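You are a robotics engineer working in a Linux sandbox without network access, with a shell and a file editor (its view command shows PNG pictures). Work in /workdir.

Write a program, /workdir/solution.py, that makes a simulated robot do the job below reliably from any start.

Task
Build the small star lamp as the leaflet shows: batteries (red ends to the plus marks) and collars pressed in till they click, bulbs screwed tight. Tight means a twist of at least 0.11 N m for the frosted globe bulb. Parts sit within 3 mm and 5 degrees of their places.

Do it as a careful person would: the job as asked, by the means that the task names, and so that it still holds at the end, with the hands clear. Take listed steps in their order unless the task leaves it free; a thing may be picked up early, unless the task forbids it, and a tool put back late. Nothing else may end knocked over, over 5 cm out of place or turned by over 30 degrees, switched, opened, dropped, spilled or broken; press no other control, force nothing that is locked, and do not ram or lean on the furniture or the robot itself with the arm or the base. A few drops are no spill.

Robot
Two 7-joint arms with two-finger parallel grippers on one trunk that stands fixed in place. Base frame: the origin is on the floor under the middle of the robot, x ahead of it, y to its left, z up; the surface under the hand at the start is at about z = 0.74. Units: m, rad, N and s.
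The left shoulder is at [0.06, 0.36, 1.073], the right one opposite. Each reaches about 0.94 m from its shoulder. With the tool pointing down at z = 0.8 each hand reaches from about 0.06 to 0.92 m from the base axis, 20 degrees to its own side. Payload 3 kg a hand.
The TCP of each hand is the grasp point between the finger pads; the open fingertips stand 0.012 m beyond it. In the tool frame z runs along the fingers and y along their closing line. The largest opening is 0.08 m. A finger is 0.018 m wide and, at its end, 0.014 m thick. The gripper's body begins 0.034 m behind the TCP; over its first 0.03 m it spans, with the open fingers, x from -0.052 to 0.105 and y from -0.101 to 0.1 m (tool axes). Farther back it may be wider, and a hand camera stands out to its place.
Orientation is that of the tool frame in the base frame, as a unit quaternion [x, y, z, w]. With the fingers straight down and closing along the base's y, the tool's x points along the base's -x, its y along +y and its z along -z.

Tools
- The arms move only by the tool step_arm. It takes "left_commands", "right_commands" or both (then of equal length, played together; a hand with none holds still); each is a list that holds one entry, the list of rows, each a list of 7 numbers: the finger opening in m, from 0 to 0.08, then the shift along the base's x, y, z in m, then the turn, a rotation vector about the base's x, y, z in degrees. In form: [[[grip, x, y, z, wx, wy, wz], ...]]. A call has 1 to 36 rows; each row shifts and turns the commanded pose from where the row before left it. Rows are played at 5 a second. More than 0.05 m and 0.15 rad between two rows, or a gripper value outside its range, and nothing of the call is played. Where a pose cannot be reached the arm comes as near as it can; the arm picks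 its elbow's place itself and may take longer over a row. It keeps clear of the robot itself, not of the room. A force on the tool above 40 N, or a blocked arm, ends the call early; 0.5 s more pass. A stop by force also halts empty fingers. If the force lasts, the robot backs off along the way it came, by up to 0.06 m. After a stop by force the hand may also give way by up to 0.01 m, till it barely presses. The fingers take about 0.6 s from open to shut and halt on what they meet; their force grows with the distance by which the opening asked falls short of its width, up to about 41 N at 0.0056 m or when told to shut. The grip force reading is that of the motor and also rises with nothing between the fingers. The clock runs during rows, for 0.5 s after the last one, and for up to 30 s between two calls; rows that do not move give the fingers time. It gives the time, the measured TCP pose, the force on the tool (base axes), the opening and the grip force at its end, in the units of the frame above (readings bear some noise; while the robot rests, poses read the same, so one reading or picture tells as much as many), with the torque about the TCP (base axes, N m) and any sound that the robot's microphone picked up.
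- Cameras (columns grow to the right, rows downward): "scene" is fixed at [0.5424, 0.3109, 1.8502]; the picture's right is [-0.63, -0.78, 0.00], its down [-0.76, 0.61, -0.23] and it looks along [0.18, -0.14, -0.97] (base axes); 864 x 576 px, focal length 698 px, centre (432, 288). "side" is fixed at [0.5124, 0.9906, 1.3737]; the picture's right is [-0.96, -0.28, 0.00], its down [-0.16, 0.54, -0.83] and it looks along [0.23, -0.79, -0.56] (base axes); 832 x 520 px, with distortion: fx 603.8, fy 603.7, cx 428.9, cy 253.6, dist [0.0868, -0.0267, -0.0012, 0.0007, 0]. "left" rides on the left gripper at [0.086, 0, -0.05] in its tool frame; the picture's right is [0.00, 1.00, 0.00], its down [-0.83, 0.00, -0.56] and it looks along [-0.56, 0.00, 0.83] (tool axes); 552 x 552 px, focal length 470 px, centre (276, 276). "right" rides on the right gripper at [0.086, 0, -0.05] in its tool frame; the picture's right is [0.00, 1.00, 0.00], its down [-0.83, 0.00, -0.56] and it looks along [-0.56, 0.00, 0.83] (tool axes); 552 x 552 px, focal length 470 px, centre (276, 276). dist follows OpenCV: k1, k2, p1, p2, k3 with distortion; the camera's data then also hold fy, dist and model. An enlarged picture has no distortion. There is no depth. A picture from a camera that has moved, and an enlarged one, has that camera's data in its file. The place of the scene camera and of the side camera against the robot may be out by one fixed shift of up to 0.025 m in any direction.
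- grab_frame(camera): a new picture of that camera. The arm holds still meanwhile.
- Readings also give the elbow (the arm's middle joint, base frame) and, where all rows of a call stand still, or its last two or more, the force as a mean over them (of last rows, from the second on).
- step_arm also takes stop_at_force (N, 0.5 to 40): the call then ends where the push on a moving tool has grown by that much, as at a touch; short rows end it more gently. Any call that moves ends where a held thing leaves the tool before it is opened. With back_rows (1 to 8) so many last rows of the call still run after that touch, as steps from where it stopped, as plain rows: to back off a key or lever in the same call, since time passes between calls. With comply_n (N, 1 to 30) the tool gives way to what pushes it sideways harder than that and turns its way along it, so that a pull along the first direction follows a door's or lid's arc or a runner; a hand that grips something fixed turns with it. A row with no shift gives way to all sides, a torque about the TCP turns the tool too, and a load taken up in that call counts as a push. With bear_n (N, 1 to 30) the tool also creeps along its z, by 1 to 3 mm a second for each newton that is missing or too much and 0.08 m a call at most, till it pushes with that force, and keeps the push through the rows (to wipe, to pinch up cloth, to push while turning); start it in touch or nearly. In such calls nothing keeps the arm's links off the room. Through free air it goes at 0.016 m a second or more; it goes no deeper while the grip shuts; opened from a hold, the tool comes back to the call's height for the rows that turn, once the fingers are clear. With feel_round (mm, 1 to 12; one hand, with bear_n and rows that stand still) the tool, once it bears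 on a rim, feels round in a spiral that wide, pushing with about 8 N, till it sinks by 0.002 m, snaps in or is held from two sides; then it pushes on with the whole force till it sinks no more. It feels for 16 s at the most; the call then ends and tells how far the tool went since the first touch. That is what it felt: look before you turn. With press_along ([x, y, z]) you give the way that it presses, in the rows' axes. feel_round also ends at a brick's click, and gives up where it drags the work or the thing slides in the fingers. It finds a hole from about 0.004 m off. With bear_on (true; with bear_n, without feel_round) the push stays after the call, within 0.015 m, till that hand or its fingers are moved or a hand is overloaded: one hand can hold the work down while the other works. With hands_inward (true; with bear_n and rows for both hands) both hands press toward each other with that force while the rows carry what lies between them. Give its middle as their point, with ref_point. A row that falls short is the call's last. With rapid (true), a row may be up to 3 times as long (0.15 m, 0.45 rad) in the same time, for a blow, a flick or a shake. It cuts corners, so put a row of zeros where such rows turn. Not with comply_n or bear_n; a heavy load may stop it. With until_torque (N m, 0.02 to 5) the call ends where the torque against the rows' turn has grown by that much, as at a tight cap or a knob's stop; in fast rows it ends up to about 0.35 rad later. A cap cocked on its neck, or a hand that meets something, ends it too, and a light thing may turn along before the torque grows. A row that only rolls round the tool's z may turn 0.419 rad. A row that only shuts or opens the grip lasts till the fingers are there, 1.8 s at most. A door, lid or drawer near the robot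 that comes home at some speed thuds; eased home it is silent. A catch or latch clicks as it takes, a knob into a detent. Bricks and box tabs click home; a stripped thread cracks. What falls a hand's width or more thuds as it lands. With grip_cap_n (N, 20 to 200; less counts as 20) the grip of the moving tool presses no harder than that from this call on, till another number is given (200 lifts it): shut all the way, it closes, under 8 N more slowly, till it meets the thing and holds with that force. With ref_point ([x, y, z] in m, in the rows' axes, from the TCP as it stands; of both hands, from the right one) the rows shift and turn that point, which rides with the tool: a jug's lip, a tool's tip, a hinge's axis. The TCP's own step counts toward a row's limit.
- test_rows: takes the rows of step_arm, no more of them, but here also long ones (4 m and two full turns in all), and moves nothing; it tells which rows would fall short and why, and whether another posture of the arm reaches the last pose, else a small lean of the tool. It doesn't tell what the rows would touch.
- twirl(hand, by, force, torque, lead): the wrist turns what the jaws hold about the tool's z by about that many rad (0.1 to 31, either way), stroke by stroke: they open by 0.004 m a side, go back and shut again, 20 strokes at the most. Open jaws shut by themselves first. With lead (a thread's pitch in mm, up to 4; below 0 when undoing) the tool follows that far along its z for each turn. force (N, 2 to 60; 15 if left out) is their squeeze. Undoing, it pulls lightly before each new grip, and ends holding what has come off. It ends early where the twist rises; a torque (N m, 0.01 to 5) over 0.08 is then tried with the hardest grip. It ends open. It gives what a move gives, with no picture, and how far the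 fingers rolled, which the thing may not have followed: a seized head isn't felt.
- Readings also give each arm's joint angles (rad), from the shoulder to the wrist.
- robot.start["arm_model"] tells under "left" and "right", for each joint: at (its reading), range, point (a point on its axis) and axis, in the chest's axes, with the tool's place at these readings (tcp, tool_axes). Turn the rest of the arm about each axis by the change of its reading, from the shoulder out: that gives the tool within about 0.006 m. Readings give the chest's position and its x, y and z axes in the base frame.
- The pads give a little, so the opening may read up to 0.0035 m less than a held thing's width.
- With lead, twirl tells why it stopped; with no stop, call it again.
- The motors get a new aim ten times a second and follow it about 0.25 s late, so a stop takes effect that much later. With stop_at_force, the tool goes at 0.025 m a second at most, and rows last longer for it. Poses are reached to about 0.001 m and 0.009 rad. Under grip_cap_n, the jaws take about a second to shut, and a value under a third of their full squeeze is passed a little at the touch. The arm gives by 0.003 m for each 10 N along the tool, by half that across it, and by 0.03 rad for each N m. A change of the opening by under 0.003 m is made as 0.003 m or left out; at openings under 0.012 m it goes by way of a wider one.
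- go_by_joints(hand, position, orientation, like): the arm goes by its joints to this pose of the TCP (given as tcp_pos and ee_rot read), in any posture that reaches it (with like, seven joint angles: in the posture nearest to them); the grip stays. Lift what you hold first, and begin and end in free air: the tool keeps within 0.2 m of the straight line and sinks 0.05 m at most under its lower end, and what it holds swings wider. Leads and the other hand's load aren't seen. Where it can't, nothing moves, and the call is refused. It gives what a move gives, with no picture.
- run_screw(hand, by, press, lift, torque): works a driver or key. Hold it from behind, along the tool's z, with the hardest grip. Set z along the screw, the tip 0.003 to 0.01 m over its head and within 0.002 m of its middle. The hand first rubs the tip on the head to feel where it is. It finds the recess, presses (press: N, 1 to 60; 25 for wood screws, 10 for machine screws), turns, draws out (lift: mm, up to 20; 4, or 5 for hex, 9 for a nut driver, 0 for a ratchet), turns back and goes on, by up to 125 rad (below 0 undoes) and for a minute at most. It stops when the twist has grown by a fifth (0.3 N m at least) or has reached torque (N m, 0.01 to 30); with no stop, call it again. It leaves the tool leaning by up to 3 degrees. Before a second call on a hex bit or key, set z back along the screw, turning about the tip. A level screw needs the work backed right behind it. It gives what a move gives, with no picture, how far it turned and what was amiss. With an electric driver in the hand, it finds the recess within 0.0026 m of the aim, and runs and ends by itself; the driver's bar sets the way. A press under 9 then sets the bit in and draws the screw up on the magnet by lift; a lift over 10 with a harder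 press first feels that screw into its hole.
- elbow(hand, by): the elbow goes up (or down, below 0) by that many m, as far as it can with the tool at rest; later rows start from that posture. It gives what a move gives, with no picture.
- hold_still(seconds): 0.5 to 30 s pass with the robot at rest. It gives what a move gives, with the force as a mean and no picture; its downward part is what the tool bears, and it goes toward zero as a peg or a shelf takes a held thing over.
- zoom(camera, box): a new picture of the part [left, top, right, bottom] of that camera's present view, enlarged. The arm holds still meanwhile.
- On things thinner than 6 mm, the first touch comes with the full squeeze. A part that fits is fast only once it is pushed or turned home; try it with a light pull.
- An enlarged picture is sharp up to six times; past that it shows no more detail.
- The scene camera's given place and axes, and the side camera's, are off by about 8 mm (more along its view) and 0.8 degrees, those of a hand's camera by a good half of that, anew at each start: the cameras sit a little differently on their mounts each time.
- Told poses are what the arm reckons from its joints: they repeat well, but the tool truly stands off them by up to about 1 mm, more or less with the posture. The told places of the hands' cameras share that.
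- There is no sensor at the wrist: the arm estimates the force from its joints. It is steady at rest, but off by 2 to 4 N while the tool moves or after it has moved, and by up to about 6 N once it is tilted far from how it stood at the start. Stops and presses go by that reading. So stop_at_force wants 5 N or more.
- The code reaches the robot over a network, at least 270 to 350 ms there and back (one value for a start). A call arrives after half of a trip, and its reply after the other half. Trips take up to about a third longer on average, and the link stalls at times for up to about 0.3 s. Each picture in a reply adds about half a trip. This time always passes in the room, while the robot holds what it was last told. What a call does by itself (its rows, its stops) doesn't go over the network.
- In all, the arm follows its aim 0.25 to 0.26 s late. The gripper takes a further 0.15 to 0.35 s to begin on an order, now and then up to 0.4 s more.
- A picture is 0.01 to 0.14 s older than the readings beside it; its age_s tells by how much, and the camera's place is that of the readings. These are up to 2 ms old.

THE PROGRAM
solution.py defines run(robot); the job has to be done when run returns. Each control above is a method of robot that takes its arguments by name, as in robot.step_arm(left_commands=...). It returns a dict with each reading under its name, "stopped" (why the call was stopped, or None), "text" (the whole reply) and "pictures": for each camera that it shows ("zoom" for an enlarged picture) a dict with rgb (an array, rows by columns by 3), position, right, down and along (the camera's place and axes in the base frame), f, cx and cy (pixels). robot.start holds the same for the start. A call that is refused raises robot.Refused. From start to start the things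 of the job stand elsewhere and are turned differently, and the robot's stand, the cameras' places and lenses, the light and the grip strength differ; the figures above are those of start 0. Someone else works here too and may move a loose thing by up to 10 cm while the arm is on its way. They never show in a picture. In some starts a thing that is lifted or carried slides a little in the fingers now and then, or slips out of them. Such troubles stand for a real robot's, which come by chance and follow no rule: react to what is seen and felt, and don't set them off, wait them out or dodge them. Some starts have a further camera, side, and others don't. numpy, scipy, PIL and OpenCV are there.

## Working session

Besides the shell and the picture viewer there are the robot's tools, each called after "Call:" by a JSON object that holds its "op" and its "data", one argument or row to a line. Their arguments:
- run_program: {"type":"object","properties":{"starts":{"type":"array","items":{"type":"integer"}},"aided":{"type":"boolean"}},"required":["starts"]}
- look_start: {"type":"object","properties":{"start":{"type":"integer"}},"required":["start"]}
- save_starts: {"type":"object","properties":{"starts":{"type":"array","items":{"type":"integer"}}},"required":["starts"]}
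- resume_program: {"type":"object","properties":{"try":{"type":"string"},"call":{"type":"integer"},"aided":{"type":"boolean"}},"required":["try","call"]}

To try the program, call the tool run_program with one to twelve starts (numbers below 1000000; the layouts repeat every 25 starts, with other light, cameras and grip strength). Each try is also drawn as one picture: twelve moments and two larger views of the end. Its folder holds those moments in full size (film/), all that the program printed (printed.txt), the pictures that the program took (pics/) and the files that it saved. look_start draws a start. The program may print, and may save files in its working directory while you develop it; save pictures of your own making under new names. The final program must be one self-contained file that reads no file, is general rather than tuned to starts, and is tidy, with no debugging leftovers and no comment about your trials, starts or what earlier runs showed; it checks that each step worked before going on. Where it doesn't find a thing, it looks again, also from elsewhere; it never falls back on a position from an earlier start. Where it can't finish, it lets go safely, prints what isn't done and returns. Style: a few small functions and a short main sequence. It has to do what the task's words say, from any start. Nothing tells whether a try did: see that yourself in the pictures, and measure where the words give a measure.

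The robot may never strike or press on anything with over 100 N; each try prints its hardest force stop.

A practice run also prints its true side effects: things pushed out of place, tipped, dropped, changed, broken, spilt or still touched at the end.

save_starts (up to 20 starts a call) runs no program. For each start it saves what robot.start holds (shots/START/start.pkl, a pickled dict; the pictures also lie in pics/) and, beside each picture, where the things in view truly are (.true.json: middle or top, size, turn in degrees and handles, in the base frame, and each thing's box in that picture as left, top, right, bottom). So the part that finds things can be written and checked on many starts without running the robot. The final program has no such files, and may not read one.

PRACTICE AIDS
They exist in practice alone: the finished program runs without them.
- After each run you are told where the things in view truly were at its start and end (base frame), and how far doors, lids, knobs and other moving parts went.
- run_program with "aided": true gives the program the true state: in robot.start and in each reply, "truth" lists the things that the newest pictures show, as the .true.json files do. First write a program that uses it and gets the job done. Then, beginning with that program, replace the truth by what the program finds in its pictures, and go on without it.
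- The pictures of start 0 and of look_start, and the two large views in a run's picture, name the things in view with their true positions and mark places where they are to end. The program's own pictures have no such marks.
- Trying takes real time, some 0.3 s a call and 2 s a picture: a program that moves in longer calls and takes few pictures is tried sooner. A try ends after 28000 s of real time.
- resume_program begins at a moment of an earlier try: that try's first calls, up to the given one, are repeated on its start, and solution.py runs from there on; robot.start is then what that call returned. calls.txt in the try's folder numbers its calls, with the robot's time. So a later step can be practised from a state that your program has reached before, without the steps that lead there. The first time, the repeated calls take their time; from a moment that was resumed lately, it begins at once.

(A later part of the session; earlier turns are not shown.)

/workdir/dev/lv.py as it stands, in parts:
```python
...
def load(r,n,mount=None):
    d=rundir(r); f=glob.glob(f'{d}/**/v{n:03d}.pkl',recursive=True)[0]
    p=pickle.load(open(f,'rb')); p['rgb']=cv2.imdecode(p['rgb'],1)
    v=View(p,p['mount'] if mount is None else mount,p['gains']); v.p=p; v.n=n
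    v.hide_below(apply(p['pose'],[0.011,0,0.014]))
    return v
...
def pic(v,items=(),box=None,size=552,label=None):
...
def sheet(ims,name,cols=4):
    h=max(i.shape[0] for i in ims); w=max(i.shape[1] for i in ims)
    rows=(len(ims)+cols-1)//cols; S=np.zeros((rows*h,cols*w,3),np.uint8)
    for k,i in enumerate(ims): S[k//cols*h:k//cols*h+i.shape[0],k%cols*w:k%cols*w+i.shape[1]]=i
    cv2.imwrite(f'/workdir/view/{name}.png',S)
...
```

Call:
{"op": "run_program", "data": {
  "starts": [25,26,27,28,32,41,42,43,44,45,46,47],
  "aided": true
}}

```text
start 25: the program ran to its end; ended at 708 s after 401 calls; force stops 0; side effects: none; picture: runs/026_start25/film.png
truly, at the start (base frame, m): black star pan middle [0.774, 0.147, 0.762], turned -96.0 degrees; copper star face middle [0.763, 0.485, 0.753], turned -68.0 degrees; blue battery middle [0.598, -0.039, 0.753], turned -92.0 degrees; blue battery middle [0.639, -0.041, 0.753], turned -91.0 degrees; brass collar middle [0.708, -0.045, 0.747], turned -114.0 degrees; brass collar middle [0.727, -0.098, 0.747], turned -84.0 degrees; brass collar middle [0.711, -0.206, 0.747], turned -89.0 degrees; brass collar middle [0.628, -0.132, 0.747], turned -114.0 degrees; brass collar middle [0.76, -0.269, 0.747], turned -68.0 degrees; frosted globe bulb middle [0.876, -0.069, 0.773], turned -89.0 degrees; frosted globe bulb middle [0.877, -0.137, 0.773], turned -89.0 degrees; frosted globe bulb middle [0.878, -0.205, 0.773], turned -89.0 degrees; frosted globe bulb middle [0.812, -0.104, 0.773], turned -89.0 degrees; frosted globe bulb middle [0.813, -0.172, 0.773], turned -89.0 degrees; battery rest middle [0.619, -0.04, 0.744], turned -92.0 degrees; gingerbread fence middle [0.699, -0.397,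 0.77], turned -90.0 degrees
truly, at the end (base frame, m): black star pan middle [0.666, 0.148, 0.762], turned -95.0 degrees; copper star face middle [0.664, 0.147, 0.779], turned -95.0 degrees; blue battery middle [0.638, 0.15, 0.756], turned -95.0 degrees; blue battery middle [0.667, 0.148, 0.756], turned -95.0 degrees; brass collar middle [0.589, 0.111, 0.777], turned -86.0 degrees; brass collar middle [0.669, 0.077, 0.777], turned -74.0 degrees; brass collar middle [0.726, 0.142, 0.777], turned -75.0 degrees; brass collar middle [0.597, 0.198, 0.777], turned -99.0 degrees; brass collar middle [0.682, 0.217, 0.777], turned -40.0 degrees; frosted globe bulb middle [0.589, 0.111, 0.797], turned -77.0 degrees; frosted globe bulb middle [0.669, 0.077, 0.797], turned -78.0 degrees; frosted globe bulb middle [0.597, 0.198, 0.797], turned -62.0 degrees; frosted globe bulb middle [0.726, 0.142, 0.797], turned -79.0 degrees; frosted globe bulb middle [0.682, 0.217, 0.797], turned -68.0 degrees; gingerbread fence middle [0.699, -0.397, 0.77], turned -90.0 degrees; flat-topped fir biscuit middle [0.749, -0.402, 0.785], turned -90.0 degrees

start 26: the program ran to its end; ended at 665 s after 379 calls; force stops 1, the hardest at 40 N; side effects: none; picture: runs/026_start26/film.png
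truly, at the start (base frame, m): black star pan middle [0.786, 0.146, 0.762], turned -77.0 degrees; copper star face middle [0.807, 0.482, 0.753], turned -108.0 degrees; blue battery middle [0.63, -0.057, 0.753], turned -109.0 degrees; blue battery middle [0.669, -0.07, 0.753], turned -109.0 degrees; brass collar middle [0.736, -0.078, 0.747], turned -90.0 degrees; brass collar middle [0.719, -0.125, 0.747], turned -94.0 degrees; brass collar middle [0.707, -0.223, 0.747], turned -82.0 degrees; brass collar middle [0.662, -0.14, 0.747], turned -87.0 degrees; brass collar middle [0.606, -0.193, 0.747], turned -109.0 degrees; frosted globe bulb middle [0.869, -0.071, 0.773], turned -90.0 degrees; frosted globe bulb middle [0.869, -0.139, 0.773], turned -90.0 degrees; frosted globe bulb middle [0.869, -0.207, 0.773], turned -90.0 degrees; frosted globe bulb middle [0.805, -0.105, 0.773], turned -90.0 degrees; frosted globe bulb middle [0.805, -0.173, 0.773], turned -90.0 degrees; battery rest middle [0.65, -0.063, 0.744], turned -109.0 degrees; gingerbread fence middle [0.699, -0.397, 0.77], turned -90.0 degrees
truly, at the end (base frame, m): black star pan middle [0.671, 0.145, 0.762], turned -95.0 degrees; copper star face middle [0.661, 0.134, 0.779], turned -166.0 degrees; blue battery middle [0.644, 0.147, 0.756], turned -95.0 degrees; blue battery middle [0.673, 0.145, 0.756], turned -94.0 degrees; brass collar middle [0.595, 0.108, 0.777], turned -105.0 degrees; brass collar middle [0.603, 0.194, 0.777], turned -90.0 degrees; brass collar middle [0.687, 0.214, 0.777], turned -61.0 degrees; brass collar middle [0.676, 0.074, 0.777], turned -80.0 degrees; brass collar middle [0.732, 0.14, 0.777], turned -102.0 degrees; frosted globe bulb middle [0.595, 0.108, 0.797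], turned -80.0 degrees; frosted globe bulb middle [0.603, 0.194, 0.797], turned -69.0 degrees; frosted globe bulb middle [0.676, 0.074, 0.797], turned -76.0 degrees; frosted globe bulb middle [0.687, 0.214, 0.797], turned -76.0 degrees; frosted globe bulb middle [0.732, 0.14, 0.797], turned -77.0 degrees; gingerbread fence middle [0.699, -0.397, 0.77], turned -90.0 degrees; flat-topped fir biscuit middle [0.749, -0.402, 0.785], turned -90.0 degrees

start 27: the program ran to its end; ended at 732 s after 400 calls; force stops 0; side effects: none; picture: runs/026_start27/film.png
truly, at the start (base frame, m): black star pan middle [0.711, 0.135, 0.762], turned -81.0 degrees; copper star face middle [0.784, 0.467, 0.753], turned -94.0 degrees; blue battery middle [0.613, -0.071, 0.753], turned -94.0 degrees; blue battery middle [0.654, -0.074, 0.753], turned -94.0 degrees; brass collar middle [0.716, -0.046, 0.747], turned -86.0 degrees; brass collar middle [0.746, -0.114, 0.747], turned -128.0 degrees; brass collar middle [0.704, -0.233, 0.747], turned -102.0 degrees; brass collar middle [0.597, -0.157, 0.747], turned -108.0 degrees; brass collar middle [0.726, -0.172, 0.747], turned -110.0 degrees; frosted globe bulb middle [0.892, -0.109, 0.773], turned -85.0 degrees; frosted globe bulb middle [0.897, -0.177, 0.773], turned -85.0 degrees; frosted globe bulb middle [0.903, -0.245, 0.773], turned -85.0 degrees; frosted globe bulb middle [0.831, -0.148, 0.773], turned -85.0 degrees; frosted globe bulb middle [0.836, -0.216, 0.773], turned -85.0 degrees; gingerbread fence middle [0.699, -0.397, 0.77], turned -90.0 degrees; battery rest middle [0.634, -0.072, 0.744], turned -94.0 degrees
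truly, at the end (base frame, m): black star pan middle [0.676, 0.128, 0.762], turned -106.0 degrees; copper star face middle [0.664, 0.12, 0.779], turned -178.0 degrees; blue battery middle [0.65, 0.135, 0.756], turned -106.0 degrees; blue battery middle [0.678, 0.127, 0.756], turned -106.0 degrees; brass collar middle [0.594, 0.106, 0.777], turned -96.0 degrees; brass collar middle [0.618, 0.189, 0.777], turned -130.0 degrees; brass collar middle [0.667, 0.057, 0.777], turned -105.0 degrees; brass collar middle [0.705, 0.193, 0.777], turned -107.0 degrees; brass collar middle [0.735, 0.111, 0.777], turned -110.0 degrees; frosted globe bulb middle [0.594, 0.106, 0.797], turned -84.0 degrees; frosted globe bulb middle [0.618, 0.189, 0.797], turned -74.0 degrees; frosted globe bulb middle [0.667, 0.057, 0.797], turned -80.0 degrees; frosted globe bulb middle [0.705, 0.193, 0.797], turned -78.0 degrees; frosted globe bulb middle [0.735, 0.111, 0.797], turned -81.0 degrees; gingerbread fence middle [0.699, -0.397, 0.77], turned -90.0 degrees; flat-topped fir biscuit middle [0.749, -0.402, 0.785], turned -90.0 degrees

start 28: the program ran to its end; ended at 645 s after 370 calls; force stops 0; side effects: none; picture: runs/026_start28/film.png
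truly, at the start (base frame, m): black star pan middle [0.751, 0.132, 0.762], turned -91.0 degrees; copper star face middle [0.697, 0.434, 0.753], turned -90.0 degrees; blue battery middle [0.634, -0.071, 0.753], turned -82.0 degrees; blue battery middle [0.675, -0.065, 0.753], turned -82.0 degrees; brass collar middle [0.727, -0.038, 0.747], turned -80.0 degrees; brass collar middle [0.717, -0.136, 0.747], turned -89.0 degrees; brass collar middle [0.721, -0.207, 0.747], turned -97.0 degrees; brass collar middle [0.645, -0.137, 0.747], turned -78.0 degrees; brass collar middle [0.631, -0.198, 0.747], turned -93.0 degrees; frosted globe bulb middle [0.862, -0.074, 0.773], turned -91.0 degrees; frosted globe bulb middle [0.861, -0.142, 0.773], turned -91.0 degrees; frosted globe bulb middle [0.86, -0.21, 0.773], turned -91.0 degrees; frosted globe bulb middle [0.798, -0.107, 0.773], turned -91.0 degrees; frosted globe bulb middle [0.797, -0.175, 0.773], turned -91.0 degrees; battery rest middle [0.654, -0.068, 0.744], turned -82.0 degrees; gingerbread fence middle [0.699, -0.397, 0.77], turned -90.0 degrees
truly, at the end (base frame, m): black star pan middle [0.673, 0.14, 0.762], turned -99.0 degrees; copper star face middle [0.662, 0.131, 0.779], turned -171.0 degrees; blue battery middle [0.646, 0.145, 0.756], turned -99.0 degrees; blue battery middle [0.674, 0.14, 0.756], turned -99.0 degrees; brass collar middle [0.594, 0.109, 0.777], turned -78.0 degrees; brass collar middle [0.672, 0.069, 0.777], turned -86.0 degrees; brass collar middle [0.733, 0.131, 0.777], turned -89.0 degrees; brass collar middle [0.608, 0.195, 0.777], turned -69.0 degrees; brass collar middle [0.694, 0.208, 0.777], turned -79.0 degrees; frosted globe bulb middle [0.594, 0.109, 0.797],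 turned -85.0 degrees; frosted globe bulb middle [0.608, 0.195, 0.797], turned -75.0 degrees; frosted globe bulb middle [0.672, 0.069, 0.797], turned -80.0 degrees; frosted globe bulb middle [0.694, 0.208, 0.797], turned -81.0 degrees; frosted globe bulb middle [0.733, 0.131, 0.797], turned -81.0 degrees; gingerbread fence middle [0.699, -0.397, 0.77], turned -90.0 degrees; flat-topped fir biscuit middle [0.749, -0.402, 0.785], turned -90.0 degrees

start 32: the program ran to its end; ended at 681 s after 381 calls; force stops 0; side effects: none; picture: runs/026_start32/film.png
truly, at the start (base frame, m): black star pan middle [0.734, 0.158, 0.762], turned -86.0 degrees; copper star face middle [0.782, 0.459, 0.753], turned -96.0 degrees; blue battery middle [0.59, -0.063, 0.753], turned -76.0 degrees; blue battery middle [0.63, -0.052, 0.753], turned -75.0 degrees; brass collar middle [0.688, -0.039, 0.747], turned -85.0 degrees; brass collar middle [0.718, -0.135, 0.747], turned -97.0 degrees; brass collar middle [0.706, -0.247, 0.747], turned -85.0 degrees; brass collar middle [0.626, -0.135, 0.747], turned -68.0 degrees; brass collar middle [0.634, -0.245, 0.747], turned -65.0 degrees; frosted globe bulb middle [0.865, -0.089, 0.773], turned -88.0 degrees; frosted globe bulb middle [0.868, -0.157, 0.773], turned -88.0 degrees; frosted globe bulb middle [0.871, -0.225, 0.773], turned -88.0 degrees; frosted globe bulb middle [0.803, -0.126, 0.773], turned -88.0 degrees; frosted globe bulb middle [0.805, -0.194, 0.773], turned -88.0 degrees; gingerbread fence middle [0.699, -0.397, 0.77], turned -90.0 degrees; flat-topped fir biscuit middle [0.749, -0.402, 0.785], turned -90.0 degrees
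truly, at the end (base frame, m): black star pan middle [0.67, 0.15, 0.762], turned -99.0 degrees; copper star face middle [0.659, 0.14, 0.779], turned -171.0 degrees; blue battery middle [0.643, 0.154, 0.756], turned -99.0 degrees; blue battery middle [0.672, 0.15, 0.756], turned -99.0 degrees; brass collar middle [0.592, 0.118, 0.777], turned -86.0 degrees; brass collar middle [0.605, 0.204, 0.777], turned -84.0 degrees; brass collar middle [0.731, 0.141, 0.777], turned -73.0 degrees; brass collar middle [0.67, 0.079, 0.777], turned -70.0 degrees; brass collar middle [0.691, 0.218, 0.777], turned -48.0 degrees; frosted globe bulb middle [0.592, 0.118, 0.797], turned -80.0 degrees; frosted globe bulb middle [0.605, 0.204, 0.797], turned -70.0 degrees; frosted globe bulb middle [0.67, 0.079, 0.797], turned -76.0 degrees; frosted globe bulb middle [0.691, 0.218, 0.797], turned -76.0 degrees; frosted globe bulb middle [0.731, 0.141, 0.797], turned -77.0 degrees; gingerbread fence middle [0.699, -0.397, 0.77], turned -90.0 degrees; flat-topped fir biscuit middle [0.749, -0.402, 0.785], turned -90.0 degrees

start 41: the program ran to its end; ended at 685 s after 395 calls; force stops 0; side effects: none; picture: runs/026_start41/film.png
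truly, at the start (base frame, m): black star pan middle [0.734, 0.127, 0.762], turned -92.0 degrees; copper star face middle [0.765, 0.481, 0.753], turned -102.0 degrees; blue battery middle [0.638, -0.078, 0.753], turned -79.0 degrees; blue battery middle [0.679, -0.07, 0.753], turned -79.0 degrees; brass collar middle [0.746, -0.058, 0.747], turned -100.0 degrees; brass collar middle [0.745, -0.132, 0.747], turned -90.0 degrees; brass collar middle [0.707, -0.207, 0.747], turned -64.0 degrees; brass collar middle [0.617, -0.154, 0.747], turned -90.0 degrees; brass collar middle [0.618, -0.21, 0.747], turned -107.0 degrees; frosted globe bulb middle [0.883, -0.092, 0.773], turned -92.0 degrees; frosted globe bulb middle [0.881, -0.16, 0.773], turned -92.0 degrees; frosted globe bulb middle [0.88, -0.228, 0.773], turned -92.0 degrees; frosted globe bulb middle [0.818, -0.124, 0.773], turned -92.0 degrees; frosted globe bulb middle [0.816, -0.192, 0.773], turned -92.0 degrees; gingerbread fence middle [0.699, -0.397, 0.77], turned -90.0 degrees; flat-topped fir biscuit middle [0.749, -0.402, 0.785], turned -90.0 degrees
truly, at the end (base frame, m): black star pan middle [0.663, 0.141, 0.762], turned -94.0 degrees; copper star face middle [0.653, 0.13, 0.78], turned -166.0 degrees; blue battery middle [0.636, 0.143, 0.756], turned -94.0 degrees; blue battery middle [0.665, 0.141, 0.756], turned -94.0 degrees; brass collar middle [0.587, 0.102, 0.777], turned -89.0 degrees; brass collar middle [0.668, 0.07, 0.777], turned -79.0 degrees; brass collar middle [0.594, 0.189, 0.777], turned -38.0 degrees; brass collar middle [0.678, 0.21, 0.777], turned -72.0 degrees; brass collar middle [0.724, 0.136, 0.777], turned -95.0 degrees; frosted globe bulb middle [0.587, 0.102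, 0.797], turned -79.0 degrees; frosted globe bulb middle [0.594, 0.189, 0.797], turned -68.0 degrees; frosted globe bulb middle [0.668, 0.07, 0.797], turned -74.0 degrees; frosted globe bulb middle [0.678, 0.21, 0.797], turned -75.0 degrees; frosted globe bulb middle [0.724, 0.136, 0.797], turned -73.0 degrees; gingerbread fence middle [0.699, -0.397, 0.77], turned -90.0 degrees; flat-topped fir biscuit middle [0.749, -0.402, 0.785], turned -90.0 degrees

start 42: the program ran to its end; ended at 689 s after 390 calls; force stops 2, the hardest at 48 N; side effects: none; picture: runs/026_start42/film.png
truly, at the start (base frame, m): black star pan middle [0.769, 0.147, 0.762], turned -98.0 degrees; copper star face middle [0.805, 0.459, 0.753], turned -92.0 degrees; blue battery middle [0.637, -0.052, 0.753], turned -84.0 degrees; blue battery middle [0.678, -0.047, 0.753], turned -83.0 degrees; brass collar middle [0.746, -0.06, 0.747], turned -91.0 degrees; brass collar middle [0.737, -0.114, 0.747], turned -121.0 degrees; brass collar middle [0.604, -0.147, 0.747], turned -64.0 degrees; brass collar middle [0.661, -0.153, 0.747], turned -64.0 degrees; brass collar middle [0.715, -0.221, 0.747], turned -115.0 degrees; frosted globe bulb middle [0.887, -0.101, 0.773], turned -96.0 degrees; frosted globe bulb middle [0.879, -0.169, 0.773], turned -96.0 degrees; frosted globe bulb middle [0.872, -0.236, 0.773], turned -96.0 degrees; frosted globe bulb middle [0.819, -0.128, 0.773], turned -96.0 degrees; frosted globe bulb middle [0.812, -0.196, 0.773], turned -96.0 degrees; gingerbread fence middle [0.699, -0.397, 0.77], turned -90.0 degrees; flat-topped fir biscuit middle [0.749, -0.402, 0.785], turned -90.0 degrees
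truly, at the end (base frame, m): black star pan middle [0.665, 0.148, 0.762], turned -97.0 degrees; copper star face middle [0.663, 0.148, 0.779], turned -96.0 degrees; blue battery middle [0.637, 0.151, 0.756], turned -97.0 degrees; blue battery middle [0.666, 0.148, 0.756], turned -97.0 degrees; brass collar middle [0.587, 0.113, 0.777], turned -91.0 degrees; brass collar middle [0.666, 0.077, 0.777], turned -108.0 degrees; brass collar middle [0.597, 0.199, 0.777], turned -52.0 degrees; brass collar middle [0.725, 0.141, 0.777], turned -23.0 degrees; brass collar middle [0.683, 0.217, 0.777], turned -96.0 degrees; frosted globe bulb middle [0.587, 0.113, 0.797], turned -85.0 degrees; frosted globe bulb middle [0.597, 0.199, 0.797], turned -75.0 degrees; frosted globe bulb middle [0.666, 0.077, 0.797], turned -80.0 degrees; frosted globe bulb middle [0.683, 0.217, 0.797], turned -81.0 degrees; frosted globe bulb middle [0.725, 0.141, 0.797], turned -83.0 degrees; gingerbread fence middle [0.699, -0.397, 0.77], turned -90.0 degrees; flat-topped fir biscuit middle [0.749, -0.402, 0.785], turned -90.0 degrees
fit_collar: the collar slipped out of the fingers
Not certain: a collar was not heard to click

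start 43: the program ran to its end; ended at 516 s after 310 calls; force stops 2, the hardest at 44 N; side effects: none; picture: runs/026_start43/film.png
truly, at the start (base frame, m): black star pan middle [0.741, 0.13, 0.762], turned -86.0 degrees; copper star face middle [0.783, 0.476, 0.753], turned -86.0 degrees; blue battery middle [0.642, -0.053, 0.753], turned -88.0 degrees; blue battery middle [0.683, -0.052, 0.753], turned -88.0 degrees; brass collar middle [0.737, -0.053, 0.747], turned -93.0 degrees; brass collar middle [0.734, -0.147, 0.747], turned -119.0 degrees; brass collar middle [0.715, -0.207, 0.747], turned -96.0 degrees; brass collar middle [0.648, -0.149, 0.747], turned -80.0 degrees; brass collar middle [0.705, -0.262, 0.747], turned -69.0 degrees; frosted globe bulb middle [0.889, -0.099, 0.773], turned -79.0 degrees; frosted globe bulb middle [0.903, -0.166, 0.773], turned -79.0 degrees; frosted globe bulb middle [0.916, -0.233, 0.773], turned -79.0 degrees; frosted globe bulb middle [0.833, -0.145, 0.773], turned -79.0 degrees; frosted globe bulb middle [0.847, -0.212, 0.773], turned -79.0 degrees; gingerbread fence middle [0.699, -0.397, 0.77], turned -90.0 degrees; flat-topped fir biscuit middle [0.749, -0.402, 0.785], turned -90.0 degrees
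truly, at the end (base frame, m): black star pan middle [0.672, 0.143, 0.762], turned -85.0 degrees; copper star face middle [0.663, 0.131, 0.78], turned -157.0 degrees; blue battery middle [0.644, 0.141, 0.756], turned -86.0 degrees; blue battery middle [0.673, 0.143, 0.756], turned -85.0 degrees; brass collar middle [0.603, 0.094, 0.777], turned -80.0 degrees; brass collar middle [0.596, 0.181, 0.777], turned -93.0 degrees; brass collar middle [0.676, 0.214, 0.777], turned -86.0 degrees; brass collar middle [0.688, 0.073, 0.785], turned -71.0 degrees; brass collar middle [0.733, 0.148, 0.777], turned -41.0 degrees; frosted globe bulb middle [0.89, -0.1, 0.773], turned -79.0 degrees; frosted globe bulb middle [0.904, -0.167, 0.773], turned -79.0 degrees; frosted globe bulb middle [0.917, -0.233, 0.773], turned -79.0 degrees; frosted globe bulb middle [0.676, 0.214, 0.806], turned -52.0 degrees; frosted globe bulb middle [0.733, 0.148, 0.806], turned -53.0 degrees; gingerbread fence middle [0.699, -0.397, 0.77], turned -90.0 degrees; flat-topped fir biscuit middle [0.749, -0.402, 0.785], turned -90.0 degrees
stand_bulb: the lamp can't be made out
stand_bulb: the lamp can't be made out
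stand_bulb: the lamp can't be made out
stand_bulb: the lamp can't be made out
stand_bulb: the lamp can't be made out
Not finished: stand_bulb failed
Not certain: a collar was not heard to click

start 44: the program ran to its end; ended at 693 s after 384 calls; force stops 0; side effects: none; picture: runs/026_start44/film.png
truly, at the start (base frame, m): black star pan middle [0.709, 0.134, 0.762], turned -83.0 degrees; copper star face middle [0.74, 0.464, 0.753], turned -82.0 degrees; blue battery middle [0.601, -0.058, 0.753], turned -91.0 degrees; blue battery middle [0.642, -0.059, 0.753], turned -91.0 degrees; brass collar middle [0.746, -0.057, 0.747], turned -112.0 degrees; brass collar middle [0.71, -0.129, 0.747], turned -76.0 degrees; brass collar middle [0.718, -0.208, 0.747], turned -94.0 degrees; brass collar middle [0.691, -0.058, 0.747], turned -86.0 degrees; brass collar middle [0.602, -0.2, 0.747], turned -82.0 degrees; frosted globe bulb middle [0.881, -0.108, 0.773], turned -77.0 degrees; frosted globe bulb middle [0.897, -0.174, 0.773], turned -77.0 degrees; frosted globe bulb middle [0.913, -0.24, 0.773], turned -77.0 degrees; frosted globe bulb middle [0.827, -0.155, 0.773], turned -77.0 degrees; frosted globe bulb middle [0.842, -0.222, 0.773], turned -77.0 degrees; gingerbread fence middle [0.699, -0.397, 0.77], turned -90.0 degrees; flat-topped fir biscuit middle [0.749, -0.402, 0.785], turned -90.0 degrees
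truly, at the end (base frame, m): black star pan middle [0.664, 0.146, 0.762], turned -92.0 degrees; copper star face middle [0.655, 0.135, 0.779], turned -164.0 degrees; blue battery middle [0.637, 0.147, 0.756], turned -93.0 degrees; blue battery middle [0.666, 0.145, 0.756], turned -92.0 degrees; brass collar middle [0.59, 0.105, 0.777], turned -107.0 degrees; brass collar middle [0.672, 0.075, 0.777], turned -74.0 degrees; brass collar middle [0.726, 0.143, 0.777], turned -78.0 degrees; brass collar middle [0.594, 0.192, 0.777], turned -78.0 degrees; brass collar middle [0.677, 0.215, 0.777], turned -64.0 degrees; frosted globe bulb middle [0.594, 0.192, 0.797], turned -56.0 degrees; frosted globe bulb middle [0.672, 0.075, 0.797], turned -62.0 degrees; frosted globe bulb middle [0.59, 0.105, 0.797], turned -53.0 degrees; frosted globe bulb middle [0.726, 0.143, 0.797], turned -62.0 degrees; frosted globe bulb middle [0.677, 0.215, 0.797], turned -51.0 degrees; gingerbread fence middle [0.699, -0.397, 0.77], turned -90.0 degrees; flat-topped fir biscuit middle [0.749, -0.402, 0.785], turned -90.0 degrees

start 45: the program ran to its end; ended at 670 s after 377 calls; force stops 0; side effects: none; picture: runs/026_start45/film.png
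truly, at the start (base frame, m): black star pan middle [0.749, 0.142, 0.762], turned -83.0 degrees; copper star face middle [0.768, 0.45, 0.753], turned -103.0 degrees; blue battery middle [0.589, -0.049, 0.753], turned -107.0 degrees; blue battery middle [0.629, -0.061, 0.753], turned -107.0 degrees; brass collar middle [0.709, -0.043, 0.747], turned -57.0 degrees; brass collar middle [0.709, -0.13, 0.747], turned -91.0 degrees; brass collar middle [0.725, -0.21, 0.747], turned -115.0 degrees; brass collar middle [0.598, -0.132, 0.747], turned -74.0 degrees; brass collar middle [0.603, -0.197, 0.747], turned -67.0 degrees; frosted globe bulb middle [0.892, -0.105, 0.773], turned -97.0 degrees; frosted globe bulb middle [0.884, -0.172, 0.773], turned -97.0 degrees; frosted globe bulb middle [0.876, -0.24, 0.773], turned -97.0 degrees; frosted globe bulb middle [0.824, -0.131, 0.773], turned -97.0 degrees; frosted globe bulb middle [0.816, -0.198, 0.773], turned -97.0 degrees; gingerbread fence middle [0.699, -0.397, 0.77], turned -90.0 degrees; flat-topped fir biscuit middle [0.749, -0.402, 0.785], turned -90.0 degrees
truly, at the end (base frame, m): black star pan middle [0.671, 0.14, 0.762], turned -102.0 degrees; copper star face middle [0.66, 0.131, 0.779], turned -174.0 degrees; blue battery middle [0.645, 0.145, 0.756], turned -102.0 degrees; blue battery middle [0.673, 0.139, 0.756], turned -102.0 degrees; brass collar middle [0.591, 0.113, 0.777], turned -67.0 degrees; brass collar middle [0.666, 0.069, 0.777], turned -95.0 degrees; brass collar middle [0.61, 0.198, 0.777], turned -106.0 degrees; brass collar middle [0.696, 0.206, 0.777], turned -71.0 degrees; brass collar middle [0.731, 0.127, 0.777], turned -64.0 degrees; frosted globe bulb middle [0.591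, 0.113, 0.797], turned -92.0 degrees; frosted globe bulb middle [0.61, 0.198, 0.797], turned -82.0 degrees; frosted globe bulb middle [0.666, 0.069, 0.797], turned -88.0 degrees; frosted globe bulb middle [0.696, 0.206, 0.797], turned -88.0 degrees; frosted globe bulb middle [0.731, 0.127, 0.797], turned -90.0 degrees; gingerbread fence middle [0.699, -0.397, 0.77], turned -90.0 degrees; flat-topped fir biscuit middle [0.749, -0.402, 0.785], turned -90.0 degrees

start 46: the program ran to its end; ended at 375 s after 148 calls; force stops 0; side effects: none; picture: runs/026_start46/film.png
truly, at the start (base frame, m): black star pan middle [0.812, 0.126, 0.762], turned -93.0 degrees; copper star face middle [0.734, 0.423, 0.753], turned -80.0 degrees; blue battery middle [0.6, -0.031, 0.753], turned -61.0 degrees; blue battery middle [0.637, -0.011, 0.753], turned -61.0 degrees; brass collar middle [0.712, -0.073, 0.747], turned -108.0 degrees; brass collar middle [0.721, -0.141, 0.747], turned -65.0 degrees; brass collar middle [0.709, -0.232, 0.747], turned -95.0 degrees; brass collar middle [0.639, -0.112, 0.747], turned -90.0 degrees; brass collar middle [0.606, -0.172, 0.747], turned -109.0 degrees; frosted globe bulb middle [0.876, -0.097, 0.773], turned -95.0 degrees; frosted globe bulb middle [0.87, -0.165, 0.773], turned -95.0 degrees; frosted globe bulb middle [0.865, -0.233, 0.773], turned -95.0 degrees; frosted globe bulb middle [0.809, -0.126, 0.773], turned -95.0 degrees; frosted globe bulb middle [0.804, -0.194, 0.773], turned -95.0 degrees; gingerbread fence middle [0.699, -0.397, 0.77], turned -90.0 degrees; flat-topped fir biscuit middle [0.749, -0.402, 0.785], turned -90.0 degrees
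truly, at the end (base frame, m): black star pan middle [0.812, 0.126, 0.762], turned -93.0 degrees; copper star face middle [0.734, 0.423, 0.753], turned -80.0 degrees; blue battery middle [0.601, -0.03, 0.753], turned -61.0 degrees; blue battery middle [0.637, -0.01, 0.753], turned -61.0 degrees; brass collar middle [0.712, -0.073, 0.747], turned -108.0 degrees; brass collar middle [0.721, -0.141, 0.747], turned -65.0 degrees; brass collar middle [0.709, -0.232, 0.747], turned -95.0 degrees; brass collar middle [0.639, -0.112, 0.747], turned -90.0 degrees; brass collar middle [0.606, -0.172, 0.747], turned -109.0 degrees; frosted globe bulb middle [0.876, -0.097, 0.773], turned -95.0 degrees; frosted globe bulb middle [0.87, -0.165, 0.773], turned -95.0 degrees; frosted globe bulb middle [0.865, -0.233, 0.773], turned -95.0 degrees; frosted globe bulb middle [0.809, -0.126, 0.773], turned -95.0 degrees; frosted globe bulb middle [0.804, -0.194, 0.773], turned -95.0 degrees; gingerbread fence middle [0.699, -0.397, 0.77], turned -90.0 degrees; flat-topped fir biscuit middle [0.749, -0.402, 0.785], turned -90.0 degrees
fit_battery: the battery won't go into its place
fit_battery: the battery won't go into its place
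fit_battery: the battery won't go into its place
fit_battery: the battery won't go into its place
fit_battery: the battery won't go into its place
Not finished: fit_battery failed

start 47: the program ran to its end; ended at 699 s after 376 calls; force stops 0; side effects: none; picture: runs/026_start47/film.png
truly, at the start (base frame, m): black star pan middle [0.781, 0.153, 0.762], turned -94.0 degrees; copper star face middle [0.83, 0.462, 0.753], turned -93.0 degrees; blue battery middle [0.609, -0.07, 0.753], turned -71.0 degrees; blue battery middle [0.648, -0.057, 0.753], turned -70.0 degrees; brass collar middle [0.731, -0.047, 0.747], turned -105.0 degrees; brass collar middle [0.735, -0.12, 0.747], turned -81.0 degrees; brass collar middle [0.724, -0.242, 0.747], turned -111.0 degrees; brass collar middle [0.588, -0.152, 0.747], turned -77.0 degrees; brass collar middle [0.677, -0.141, 0.747], turned -122.0 degrees; frosted globe bulb middle [0.864, -0.076, 0.773], turned -69.0 degrees; frosted globe bulb middle [0.889, -0.14, 0.773], turned -69.0 degrees; frosted globe bulb middle [0.913, -0.203, 0.773], turned -69.0 degrees; frosted globe bulb middle [0.817, -0.131, 0.773], turned -69.0 degrees; frosted globe bulb middle [0.841, -0.194, 0.773], turned -69.0 degrees; gingerbread fence middle [0.699, -0.397, 0.77], turned -90.0 degrees; battery rest middle [0.628, -0.063, 0.744], turned -71.0 degrees
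truly, at the end (base frame, m): black star pan middle [0.673, 0.146, 0.762], turned -92.0 degrees; copper star face middle [0.672, 0.146, 0.78], turned -92.0 degrees; blue battery middle [0.646, 0.147, 0.756], turned -92.0 degrees; blue battery middle [0.675, 0.146, 0.756], turned -92.0 degrees; brass collar middle [0.599, 0.105, 0.777], turned -93.0 degrees; brass collar middle [0.68, 0.075, 0.777], turned -75.0 degrees; brass collar middle [0.686, 0.216, 0.777], turned -88.0 degrees; brass collar middle [0.734, 0.144, 0.777], turned -70.0 degrees; brass collar middle [0.602, 0.192, 0.777], turned -104.0 degrees; frosted globe bulb middle [0.602, 0.192, 0.797], turned -49.0 degrees; frosted globe bulb middle [0.68, 0.075, 0.797], turned -56.0 degrees; frosted globe bulb middle [0.599, 0.105, 0.797], turned -45.0 degrees; frosted globe bulb middle [0.686, 0.216, 0.797], turned -49.0 degrees; frosted globe bulb middle [0.734, 0.144, 0.797], turned -50.0 degrees; gingerbread fence middle [0.699, -0.397, 0.77], turned -90.0 degrees; flat-topped fir biscuit middle [0.749, -0.402, 0.785], turned -90.0 degrees
```

```bash
cd /workdir/runs; for d in 026_*; do echo "== $d"; grep -E '!!!!|TAKEN|8, 4|\] STOP [0-9]|over 40|40 N' $d/log.txt | cut -c1-170 | head -7; done; echo; sed -n '/calib res/,/setback/p' 026_start46/log.txt | head -24 | cut -c1-200
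```

```text
== 026_start25
[  95.5 c56]   v20 sight face [[752.8, 480.7, 740.1]]
[ 220.6 c127]      r [8, 4, [0, 0, -1]] [0.5935, 0.1912, 0.7895] f [2.2, -2.2, 1.0] tq 0.09 op 0.0292 it sank and bears again, or is held from two sides; the commanded po
[ 360.7 c219]      r [12] [0.6835, 0.0823, 0.8175] f [-1.0, -2.8, 4.7] tq 0.09 op 0.0333   
== 026_start26
[ 207.9 c126]      r [30] [0.6917, 0.0765, 0.7984] f [0.5, 0.1, 1.8] tq 0.05 op 0.0242 the force on the tool passed its limit at 40 N (the readings are from after the sto
[ 262.9 c162]      r [30] [0.7357, 0.1491, 0.7989] f [0.8, -2.8, 4.1] tq 0.03 op 0.0237 STOP snap 
== 026_start27
== 026_start28
[   0.0 c0]   v0 sight face [[691.8, 432.6, 740.3]]
[  83.7 c50]   v17 sight face [[685.8, 433.0, 740.5]]
[  86.1 c52]   v18 sight face [[685.8, 433.5, 740.0]]
[ 101.6 c63]      l [12] [0.7402, 0.1329, 0.7862] f [-3.1, -2.8, 4.6] tq -0.1 op 0.0232   
[ 317.1 c202]      r [12] [0.6883, 0.075, 0.8169] f [-0.1, -1.8, 4.4] tq 0.03 op 0.0329   
== 026_start32
[ 294.0 c182]      r [12] [0.7346, 0.1556, 0.8172] f [0.8, -0.8, 4.0] tq 0.01 op 0.033   
[ 336.0 c210]      r [12] [0.6908, 0.081, 0.8163] f [-2.5, -0.8, 4.8] tq 0.11 op 0.033   
== 026_start41
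[  85.7 c50]   v17 sight face [[753.8, 482.6, 740.1]]
[ 184.7 c115]      r [30] [0.6657, 0.174, 0.7982] f [-0.5, 0.8, 4.4] tq -0.05 op 0.0241 STOP snap 
== 026_start42
[ 220.5 c134] !!!! setback the collar slipped out of the fingers
[ 248.0 c150]      r [8, 4, [0, 0, -1]] [0.7354, 0.1531, 0.7975] f [-2.1, -0.9, 0.0] tq -0.15 op 0.0298 it sank and bears again, or is held from two sides; the commanded 
[ 250.2 c153]   v44 hold change [-0.0 -0.1 7.5] [-0.0 0.0 -0.0] op 0.0298 q 0.48 TAKEN true-est [-2.0, -0.8, -6.2] yaw 125 tilt 164
[ 252.0 c155]   v45 hold change [0.0 0.0 -4.4] [0.0 -0.0 0.0] op 0.0295 q 0.54 TAKEN true-est [-1.7, -0.5, -0.8] yaw 129 tilt 177
[ 375.4 c234]      r [12] [0.5969, 0.1851, 0.8181] f [-2.0, -1.8, 4.9] tq 0.02 op 0.0332   
== 026_start43
[ 110.0 c63]      l [12] [0.7272, 0.128, 0.7857] f [-0.5, 1.8, 4.4] tq 0.08 op 0.0229   
[ 349.5 c209] !!!! setback the lamp can't be made out
[ 387.1 c233] !!!! setback the lamp can't be made out
[ 425.7 c257] !!!! setback the lamp can't be made out
[ 464.5 c281] !!!! setback the lamp can't be made out
[ 503.1 c305] !!!! setback the lamp can't be made out
[ 512.6 c309] !!!! setback stand_bulb failed
== 026_start44
[ 101.3 c60]   v22 sight face [[727.8, 461.6, 739.7]]
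[ 156.3 c90]      r [8, 4, [0, 0, -1]] [0.6413, 0.0776, 0.7893] f [-1.9, -3.3, 1.6] tq 0.08 op 0.0293 it sank and bears again, or is held from two sides; the commanded po
[ 343.2 c208]   v63 hold change [0.0 -0.1 -1.2] [-0.0 -0.0 -0.0] op 0.0332 q 0.70 TAKEN true-est [-1.9, -0.1, -8.7] yaw 90 tilt 0
== 026_start45
[   0.0 c0]   v0 sight face [[763.8, 446.4, 740.3]]
== 026_start46
[  50.4 c21]      l [8, 4, [0, 0, -1]] [0.8135, 0.1255, 0.7784] f [-0.2, -2.0, 4.3] tq 0.08 op 0.0138   
[  75.0 c29]      l [8, 4, [0, 0, -1]] [0.814, 0.1256, 0.7781] f [-0.6, 1.9, 7.9] tq 0.06 op 0.0138   
[  76.2 c30] !!!! setback the battery won't go into its place
[ 120.9 c49]      l [8, 4, [0, 0, -1]] [0.8143, 0.1242, 0.7777] f [1.0, 0.3, 6.1] tq -0.02 op 0.0138   
[ 146.7 c57]      l [8, 4, [0, 0, -1]] [0.8136, 0.1241, 0.7774] f [2.0, 0.1, 5.7] tq -0.15 op 0.014   
[ 147.7 c58] !!!! setback the battery won't go into its place
[ 192.5 c77]      l [8, 4, [0, 0, -1]] [0.8128, 0.1238, 0.7772] f [1.3, 0.2, 5.9] tq -0.21 op 0.0138   
== 026_start47
[ 378.4 c224]      r [12] [0.6898, 0.0804, 0.8163] f [-0.3, -1.8, 4.8] tq 0.28 op 0.0328   

[  13.4 c7]   calib res [[-0.1, -0.1, -1.1, -1.2, -0.2, -0.1], [0.1, 0.0, 0.1, -0.6, 0.1, 0.2], [-0.1, 0.1, 0.9, -0.8, -0.3, -0.1], [0.5, 0.3, -0.7, -0.2, 1.4, 0.7]]
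[  13.4 c7]   mount left [2.2 1.1 -3.0] [-0.1 0.6 0.3] lamp [799.4 126.4 740.0] [0.0 0.0 68.5] truth [0.812, 0.126, 0.762] yaw -93.0 tilt 0
[  13.4 c7] == fit_battery [0] wall 23
[  17.0 c9]   v4 sight battery [[636.9, -11.9, 753.0], [600.4, -31.8, 753.0]]
[  20.0 c11]   v5 sight battery [[600.0, -32.4, 753.0], [636.7, -11.9, 753.0]]
[  20.0 c11]   v5 close [636.7 -11.9 753.0] [0.0 0.0 -61.4] q 0.83 truth [0.637, -0.011, 0.753] yaw -61.0 tilt 5
[  25.3 c15]   v6 grasp held [3.9 0.0 8.8] [0.0 -156.3 -0.1] bias [-0.2  0.1  0.6] op 0.0138 true-est [-0.6, -0.4, -0.0] yaw 0 tilt 6
[  28.6 c17]   v7 hold change [0.0 0.2 1.4] [-0.0 -0.0 -0.0] op 0.0138 q 0.49  true-est [-1.0, 0.4, 0.2] yaw 1 tilt 6
[  28.6 c17]   v7 lamp [798.9 127.2 740.3] [0.0 0.0 -3.6] q 0.79
[  30.5 c19]   v8 hold change [0.0 0.1 1.4] [-0.0 -0.0 -0.0] op 0.0138 q 0.41  true-est [-0.7, -0.3, -0.5] yaw 1 tilt 6
[  33.0 c20]      l [12] [0.8145, 0.1257, 0.7785] f [-1.1, 0.3, -0.3] tq 0.18 op 0.0138 STOP  
[  50.4 c21]      l [8, 4, [0, 0, -1]] [0.8135, 0.1255, 0.7784] f [-0.2, -2.0, 4.3] tq 0.08 op 0.0138   
[  53.9 c25]   v9 hold change [-0.0 0.1 1.5] [0.0 0.0 -0.0] op 0.0138 q 0.44  true-est [-0.5, -0.1, -0.1] yaw -0 tilt 7
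[  53.9 c25]   v9 lamp [799.3 127.0 740.2] [0.0 0.0 -3.5] q 0.82
[  55.4 c27]   v10 hold change [-0.0 0.0 1.5] [-0.0 -0.0 0.0] op 0.0138 q 0.42  true-est [-0.4, 0.1, 0.4] yaw 0 tilt 7
[  57.5 c28]      l [12] [0.8138, 0.1264, 0.7783] f [-0.9, -2.0, 0.9] tq -0.03 op 0.0138 STOP  
[  75.0 c29]      l [8, 4, [0, 0, -1]] [0.814, 0.1256, 0.7781] f [-0.6, 1.9, 7.9] tq 0.06 op 0.0138   
[  76.2 c30] !!!! setback the battery won't go into its place
```

```bash
cd /workdir/runs; sed -n '/c12[0-9]\]/,/c162\]/p' 026_start42/log.txt | cut -c1-190 | tail -32; echo; grep -n -B9 -A4 'passed its limit' 026_start43/log.txt | cut -c1-200 | head -18; grep -m1 -B12 '!!!!' 026_start43/log.txt | cut -c1-160; echo; grep -B5 -A5 TAKEN 026_start44/log.txt | cut -c1-170
```

```text
[ 199.4 c121]   v36 hold change [-0.0 -0.2 0.6] [0.0 0.0 0.0] op 0.0298 q 0.71  true-est [-1.4, -0.3, -0.2] yaw 95 tilt 0
[ 201.7 c122]      r [12] [0.5967, 0.1862, 0.7925] f [-0.6, 1.3, -0.1] tq 0.01 op 0.0298   
[ 201.7 c122]   set down off [0.1 0.4 5.1] [0.3 0.2 -0.1]
[ 208.2 c126]      r [30] [0.5987, 0.1879, 0.7985] f [-1.9, -1.3, 1.5] tq -0.2 op 0.0239 STOP snap 
[ 209.6 c127] == fit_collar [0] wall 454
[ 212.8 c129]   v37 sight collar [[659.3, -153.6, 747.0]]
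[ 212.8 c129]   v37 close [659.3 -153.6 747.0] [0.0 0.0 0.0] q 0.63 truth [0.661, -0.153, 0.747] yaw -64.0 tilt 0
[ 218.3 c133]   v38 grasp held [-4.4 0.0 9.8] [0.3 156.0 0.4] bias [-0.7 -1.4 -0.3] op 0.0295 true-est [-1.5, 0.3, -0.0] yaw 98 tilt 0
[ 220.5 c134]      r [] [0.6799, -0.0563, 0.8381] f [-0.6, 0.3, -0.7] tq -0.02 op 0.0 the held thing left the tool; the commanded pose is now the measured one  
[ 220.5 c134] !!!! setback the collar slipped out of the fingers
[ 225.2 c138]   v39 sight collar [[616.1, -152.9, 747.0], [715.1, -222.9, 747.0]]
[ 227.8 c140]   v40 sight collar [[616.7, -152.8, 747.0]]
[ 227.8 c140]   v40 close [616.7 -152.8 747.0] [0.0 0.0 0.0] q 0.71 truth [0.618, -0.152, 0.747] yaw -37.0 tilt 180
[ 233.7 c144]   v41 grasp held [-4.8 0.0 9.5] [-0.2 155.8 0.1] bias [ 0.  -1.2 -0.4] op 0.0298 true-est [-1.5, -0.5, -0.0] yaw 123 tilt 180
[ 237.0 c146]   v42 hold change [-0.0 -0.5 0.0] [-0.0 0.0 -0.0] op 0.0298 q 0.64  true-est [-2.6, -1.1, -0.8] yaw 123 tilt 180
[ 237.0 c146]   v42 lamp [660.4 147.1 740.2] [0.0 0.0 5.1] q 0.89
[ 239.3 c148]   v43 hold change [0.0 -0.1 0.2] [-0.0 -0.0 -0.0] op 0.0298 q 0.65  true-est [-2.6, -0.6, -1.0] yaw 123 tilt 180
[ 242.0 c149]      r [12] [0.7365, 0.1564, 0.7977] f [-0.6, 0.9, 0.5] tq -0.14 op 0.0298 STOP  
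[ 248.0 c150]      r [8, 4, [0, 0, -1]] [0.7354, 0.1531, 0.7975] f [-2.1, -0.9, 0.0] tq -0.15 op 0.0298 it sank and bears again, or is held from two sides; the commanded pose is now the meas
[ 250.2 c153]   v44 hold change [-0.0 -0.1 7.5] [-0.0 0.0 -0.0] op 0.0298 q 0.48 TAKEN true-est [-2.0, -0.8, -6.2] yaw 125 tilt 164
[ 250.2 c153]   v44 lamp [659.0 144.2 740.4] [0.0 0.0 4.8] q 0.88
[ 252.0 c155]   v45 hold change [0.0 0.0 -4.4] [0.0 -0.0 0.0] op 0.0295 q 0.54 TAKEN true-est [-1.7, -0.5, -0.8] yaw 129 tilt 177
[ 254.6 c156]      r [12] [0.7338, 0.1521, 0.7914] f [-0.1, -0.9, -0.8] tq 0.05 op 0.0295   
[ 254.6 c156]   set down off [0.1 -0.1 4.8] [0.2 -0.1 0.1]
[ 261.1 c160]      r [30] [0.7343, 0.1513, 0.7985] f [-1.0, -0.5, 3.2] tq -0.02 op 0.0245 STOP  
[ 263.7 c161]      r [40] [0.7352, 0.1513, 0.7987] f [-2.2, -0.5, 5.1] tq -0.15 op 0.0245 the force on the tool passed its limit at 48 N (the readings are from after the stop); the commanded
[ 266.2 c162]      r [40] [0.7358, 0.151, 0.7986] f [-2.3, -1.0, 5.6] tq -0.17 op 0.0245 the force on the tool passed its limit at 43 N (the readings are from after the stop); the commanded 

74-[ 173.7 c102]   v32 sight collar [[645.9, -149.7, 747.0]]
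75-[ 173.7 c102]   v32 close [645.9 -149.7 747.0] [0.0 0.0 0.0] q 0.82 truth [0.648, -0.149, 0.747] yaw -80.0 tilt 0
76-[ 179.6 c106]   v33 grasp held [-3.7 0.0 10.5] [0.4 164.2 0.3] bias [-0.4 -0.  -0.3] op 0.0293 true-est [-2.2, -0.1, -0.0] yaw 80 tilt 0
77-[ 182.7 c108]   v34 hold change [-0.0 -0.2 0.6] [0.0 -0.0 -0.0] op 0.0293 q 0.62  true-est [-2.6, -0.3, 0.3] yaw 80 tilt 0
78-[ 182.7 c108]   v34 lamp [726.4 130.5 740.5] [0.0 0.0 3.4] q 0.89
79-[ 184.6 c110]   v35 hold change [0.0 0.1 0.7] [0.0 -0.0 0.0] op 0.0293 q 0.67  true-est [-2.5, -0.3, -0.0] yaw 80 tilt 0
80-[ 187.1 c111]      r [12] [0.7558, 0.062, 0.7965] f [-0.9, 0.8, 6.3] tq 0.04 op 0.0293   
81-[ 187.1 c111]   set down off [-0.3 0.9 7.5] [0.2 0.2 0.1]
82-[ 194.2 c115]      r [30] [0.7572, 0.0645, 0.8036] f [-0.9, 3.7, 0.9] tq -0.16 op 0.0244 STOP  
83:[ 196.8 c116]      r [40] [0.7577, 0.0652, 0.8034] f [-2.9, 1.3, 4.2] tq -0.11 op 0.0244 the force on the tool passed its limit at 44 N (the readings are from after the stop); the commanded pose is
84:[ 199.3 c117]      r [40] [0.758, 0.0657, 0.8031] f [-3.8, 1.7, 3.3] tq -0.12 op 0.0244 the force on the tool passed its limit at 44 N (the readings are from after the stop); the commanded pose is 
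85-[ 200.8 c118] == fit_collar [1] wall 467
86-[ 207.2 c121]   v36 lamp [727.4 129.9 740.1] [0.0 0.0 3.8] q 0.91
87-[ 225.2 c131]   v37 sight collar [[713.0, -208.1, 747.0]]
88-[ 225.2 c131]   v37 close [713.0 -208.1 747.0] [0.0 0.0 0.0] q 0.41 truth [0.715, -0.207, 0.747] yaw -96.0 tilt 0
[ 326.7 c193]   v56 sight bulb [[900.7, -166.6, 783.8], [887.5, -99.6, 783.8], [913.9, -233.5, 783.8]]
[ 326.7 c193]   v56 close [900.7 -166.6 783.8] [0.0 0.0 0.0] q 1.00 truth [0.903, -0.166, 0.773] yaw -79.0 tilt 0
[ 332.7 c197]   v57 grasp held [-0.1 0.0 -0.5] [0.2 146.8 -0.2] bias [-1.1 -0.4 -0.1] op 0.0331 true-est [-2.4, -0.5, -10.8] yaw 88 tilt 0
[ 336.9 c199]   v58 hold change [0.0 -0.0 0.7] [-0.0 -0.0 -0.0] op 0.0331 q 0.89  true-est [-1.3, -0.2, -11.3] yaw 88 tilt 0
[ 336.9 c199]   v58 lamp [658.2 142.1 733.3] [0.0 0.0 4.4] q 0.60
[ 339.4 c201]   v59 sight pan [[657.2, 141.2, 740.2]]
[ 342.0 c203]   v60 hold change [-0.0 -0.0 0.6] [0.0 -0.0 -0.0] op 0.0331 q 0.85  true-est [-1.5, -0.4, -10.9] yaw 89 tilt 0
[ 342.0 c203]   v60 lamp [658.5 142.0 733.2] [0.0 0.0 4.4] q 0.61
[ 344.5 c205]   v61 sight pan [[657.3, 141.1, 740.1]]
[ 347.1 c207]   v62 hold change [0.0 -0.0 0.6] [-0.0 0.0 0.0] op 0.0331 q 0.85  true-est [-1.7, 0.1, -10.8] yaw 88 tilt 0
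[ 347.1 c207]   v62 lamp [657.9 142.0 735.9] [0.0 0.0 4.4] q 0.49
[ 349.5 c209]   v63 sight pan [[657.2, 141.1, 740.3]]
[ 349.5 c209] !!!! setback the lamp can't be made out

[ 329.3 c200]   v60 bulb 1 height 77.39 off [-0.   0.3 77.4] q 0.97 truth [0.676, 0.213, 0.806] yaw -44.0 tilt 0
[ 329.3 c200] == stand_bulb [4] wall 736
[ 333.3 c202]   v61 sight bulb [[895.8, -174.8, 783.8], [880.0, -108.5, 783.8], [911.6, -241.1, 783.8]]
[ 333.3 c202]   v61 close [895.8 -174.8 783.8] [0.0 0.0 0.0] q 1.00 truth [0.897, -0.174, 0.773] yaw -77.0 tilt 0
[ 339.2 c206]   v62 grasp held [-1.0 0.0 -0.2] [-0.1 151.0 -0.2] bias [-0.1 -1.3 -0. ] op 0.0332 true-est [-1.5, -1.6, -10.8] yaw 91 tilt 0
[ 343.2 c208]   v63 hold change [0.0 -0.1 -1.2] [-0.0 -0.0 -0.0] op 0.0332 q 0.70 TAKEN true-est [-1.9, -0.1, -8.7] yaw 90 tilt 0
[ 343.2 c208]   v63 lamp [659.1 139.4 740.1] [0.0 0.0 5.3] q 1.00
[ 344.9 c210]   v64 hold change [0.0 -0.1 1.0] [-0.0 -0.0 -0.0] op 0.0332 q 0.56  true-est [-2.2, -0.7, -8.8] yaw 90 tilt 0
[ 347.2 c211]      r [12] [0.6895, 0.0726, 0.817] f [-2.6, -0.7, 1.9] tq 0.06 op 0.0332   
[ 347.2 c211]   set down off [0.5 0.4 -2.7] [0.2 -0.1 -0.0]
[ 349.9 c214]   v65 bulb 4 height 77.27 off [ 0.3  0.  77.3] q 1.00 truth [0.69, 0.073, 0.806] yaw -55.0 tilt 0
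```

```bash
cd /workdir/dev; python3 - <<'E'
from lv import *
ims=[pic(load('/workdir/runs/026_start46',n),size=400,label=f'46 v{n}') for n in (7,8)]
ims+=[pic(load('/workdir/runs/026_start42',n),size=400,label=f'42 v{n}') for n in (39,40,43,44,45,46)]
sheet(ims,'v',4)
E
```

```text
(no output)
```

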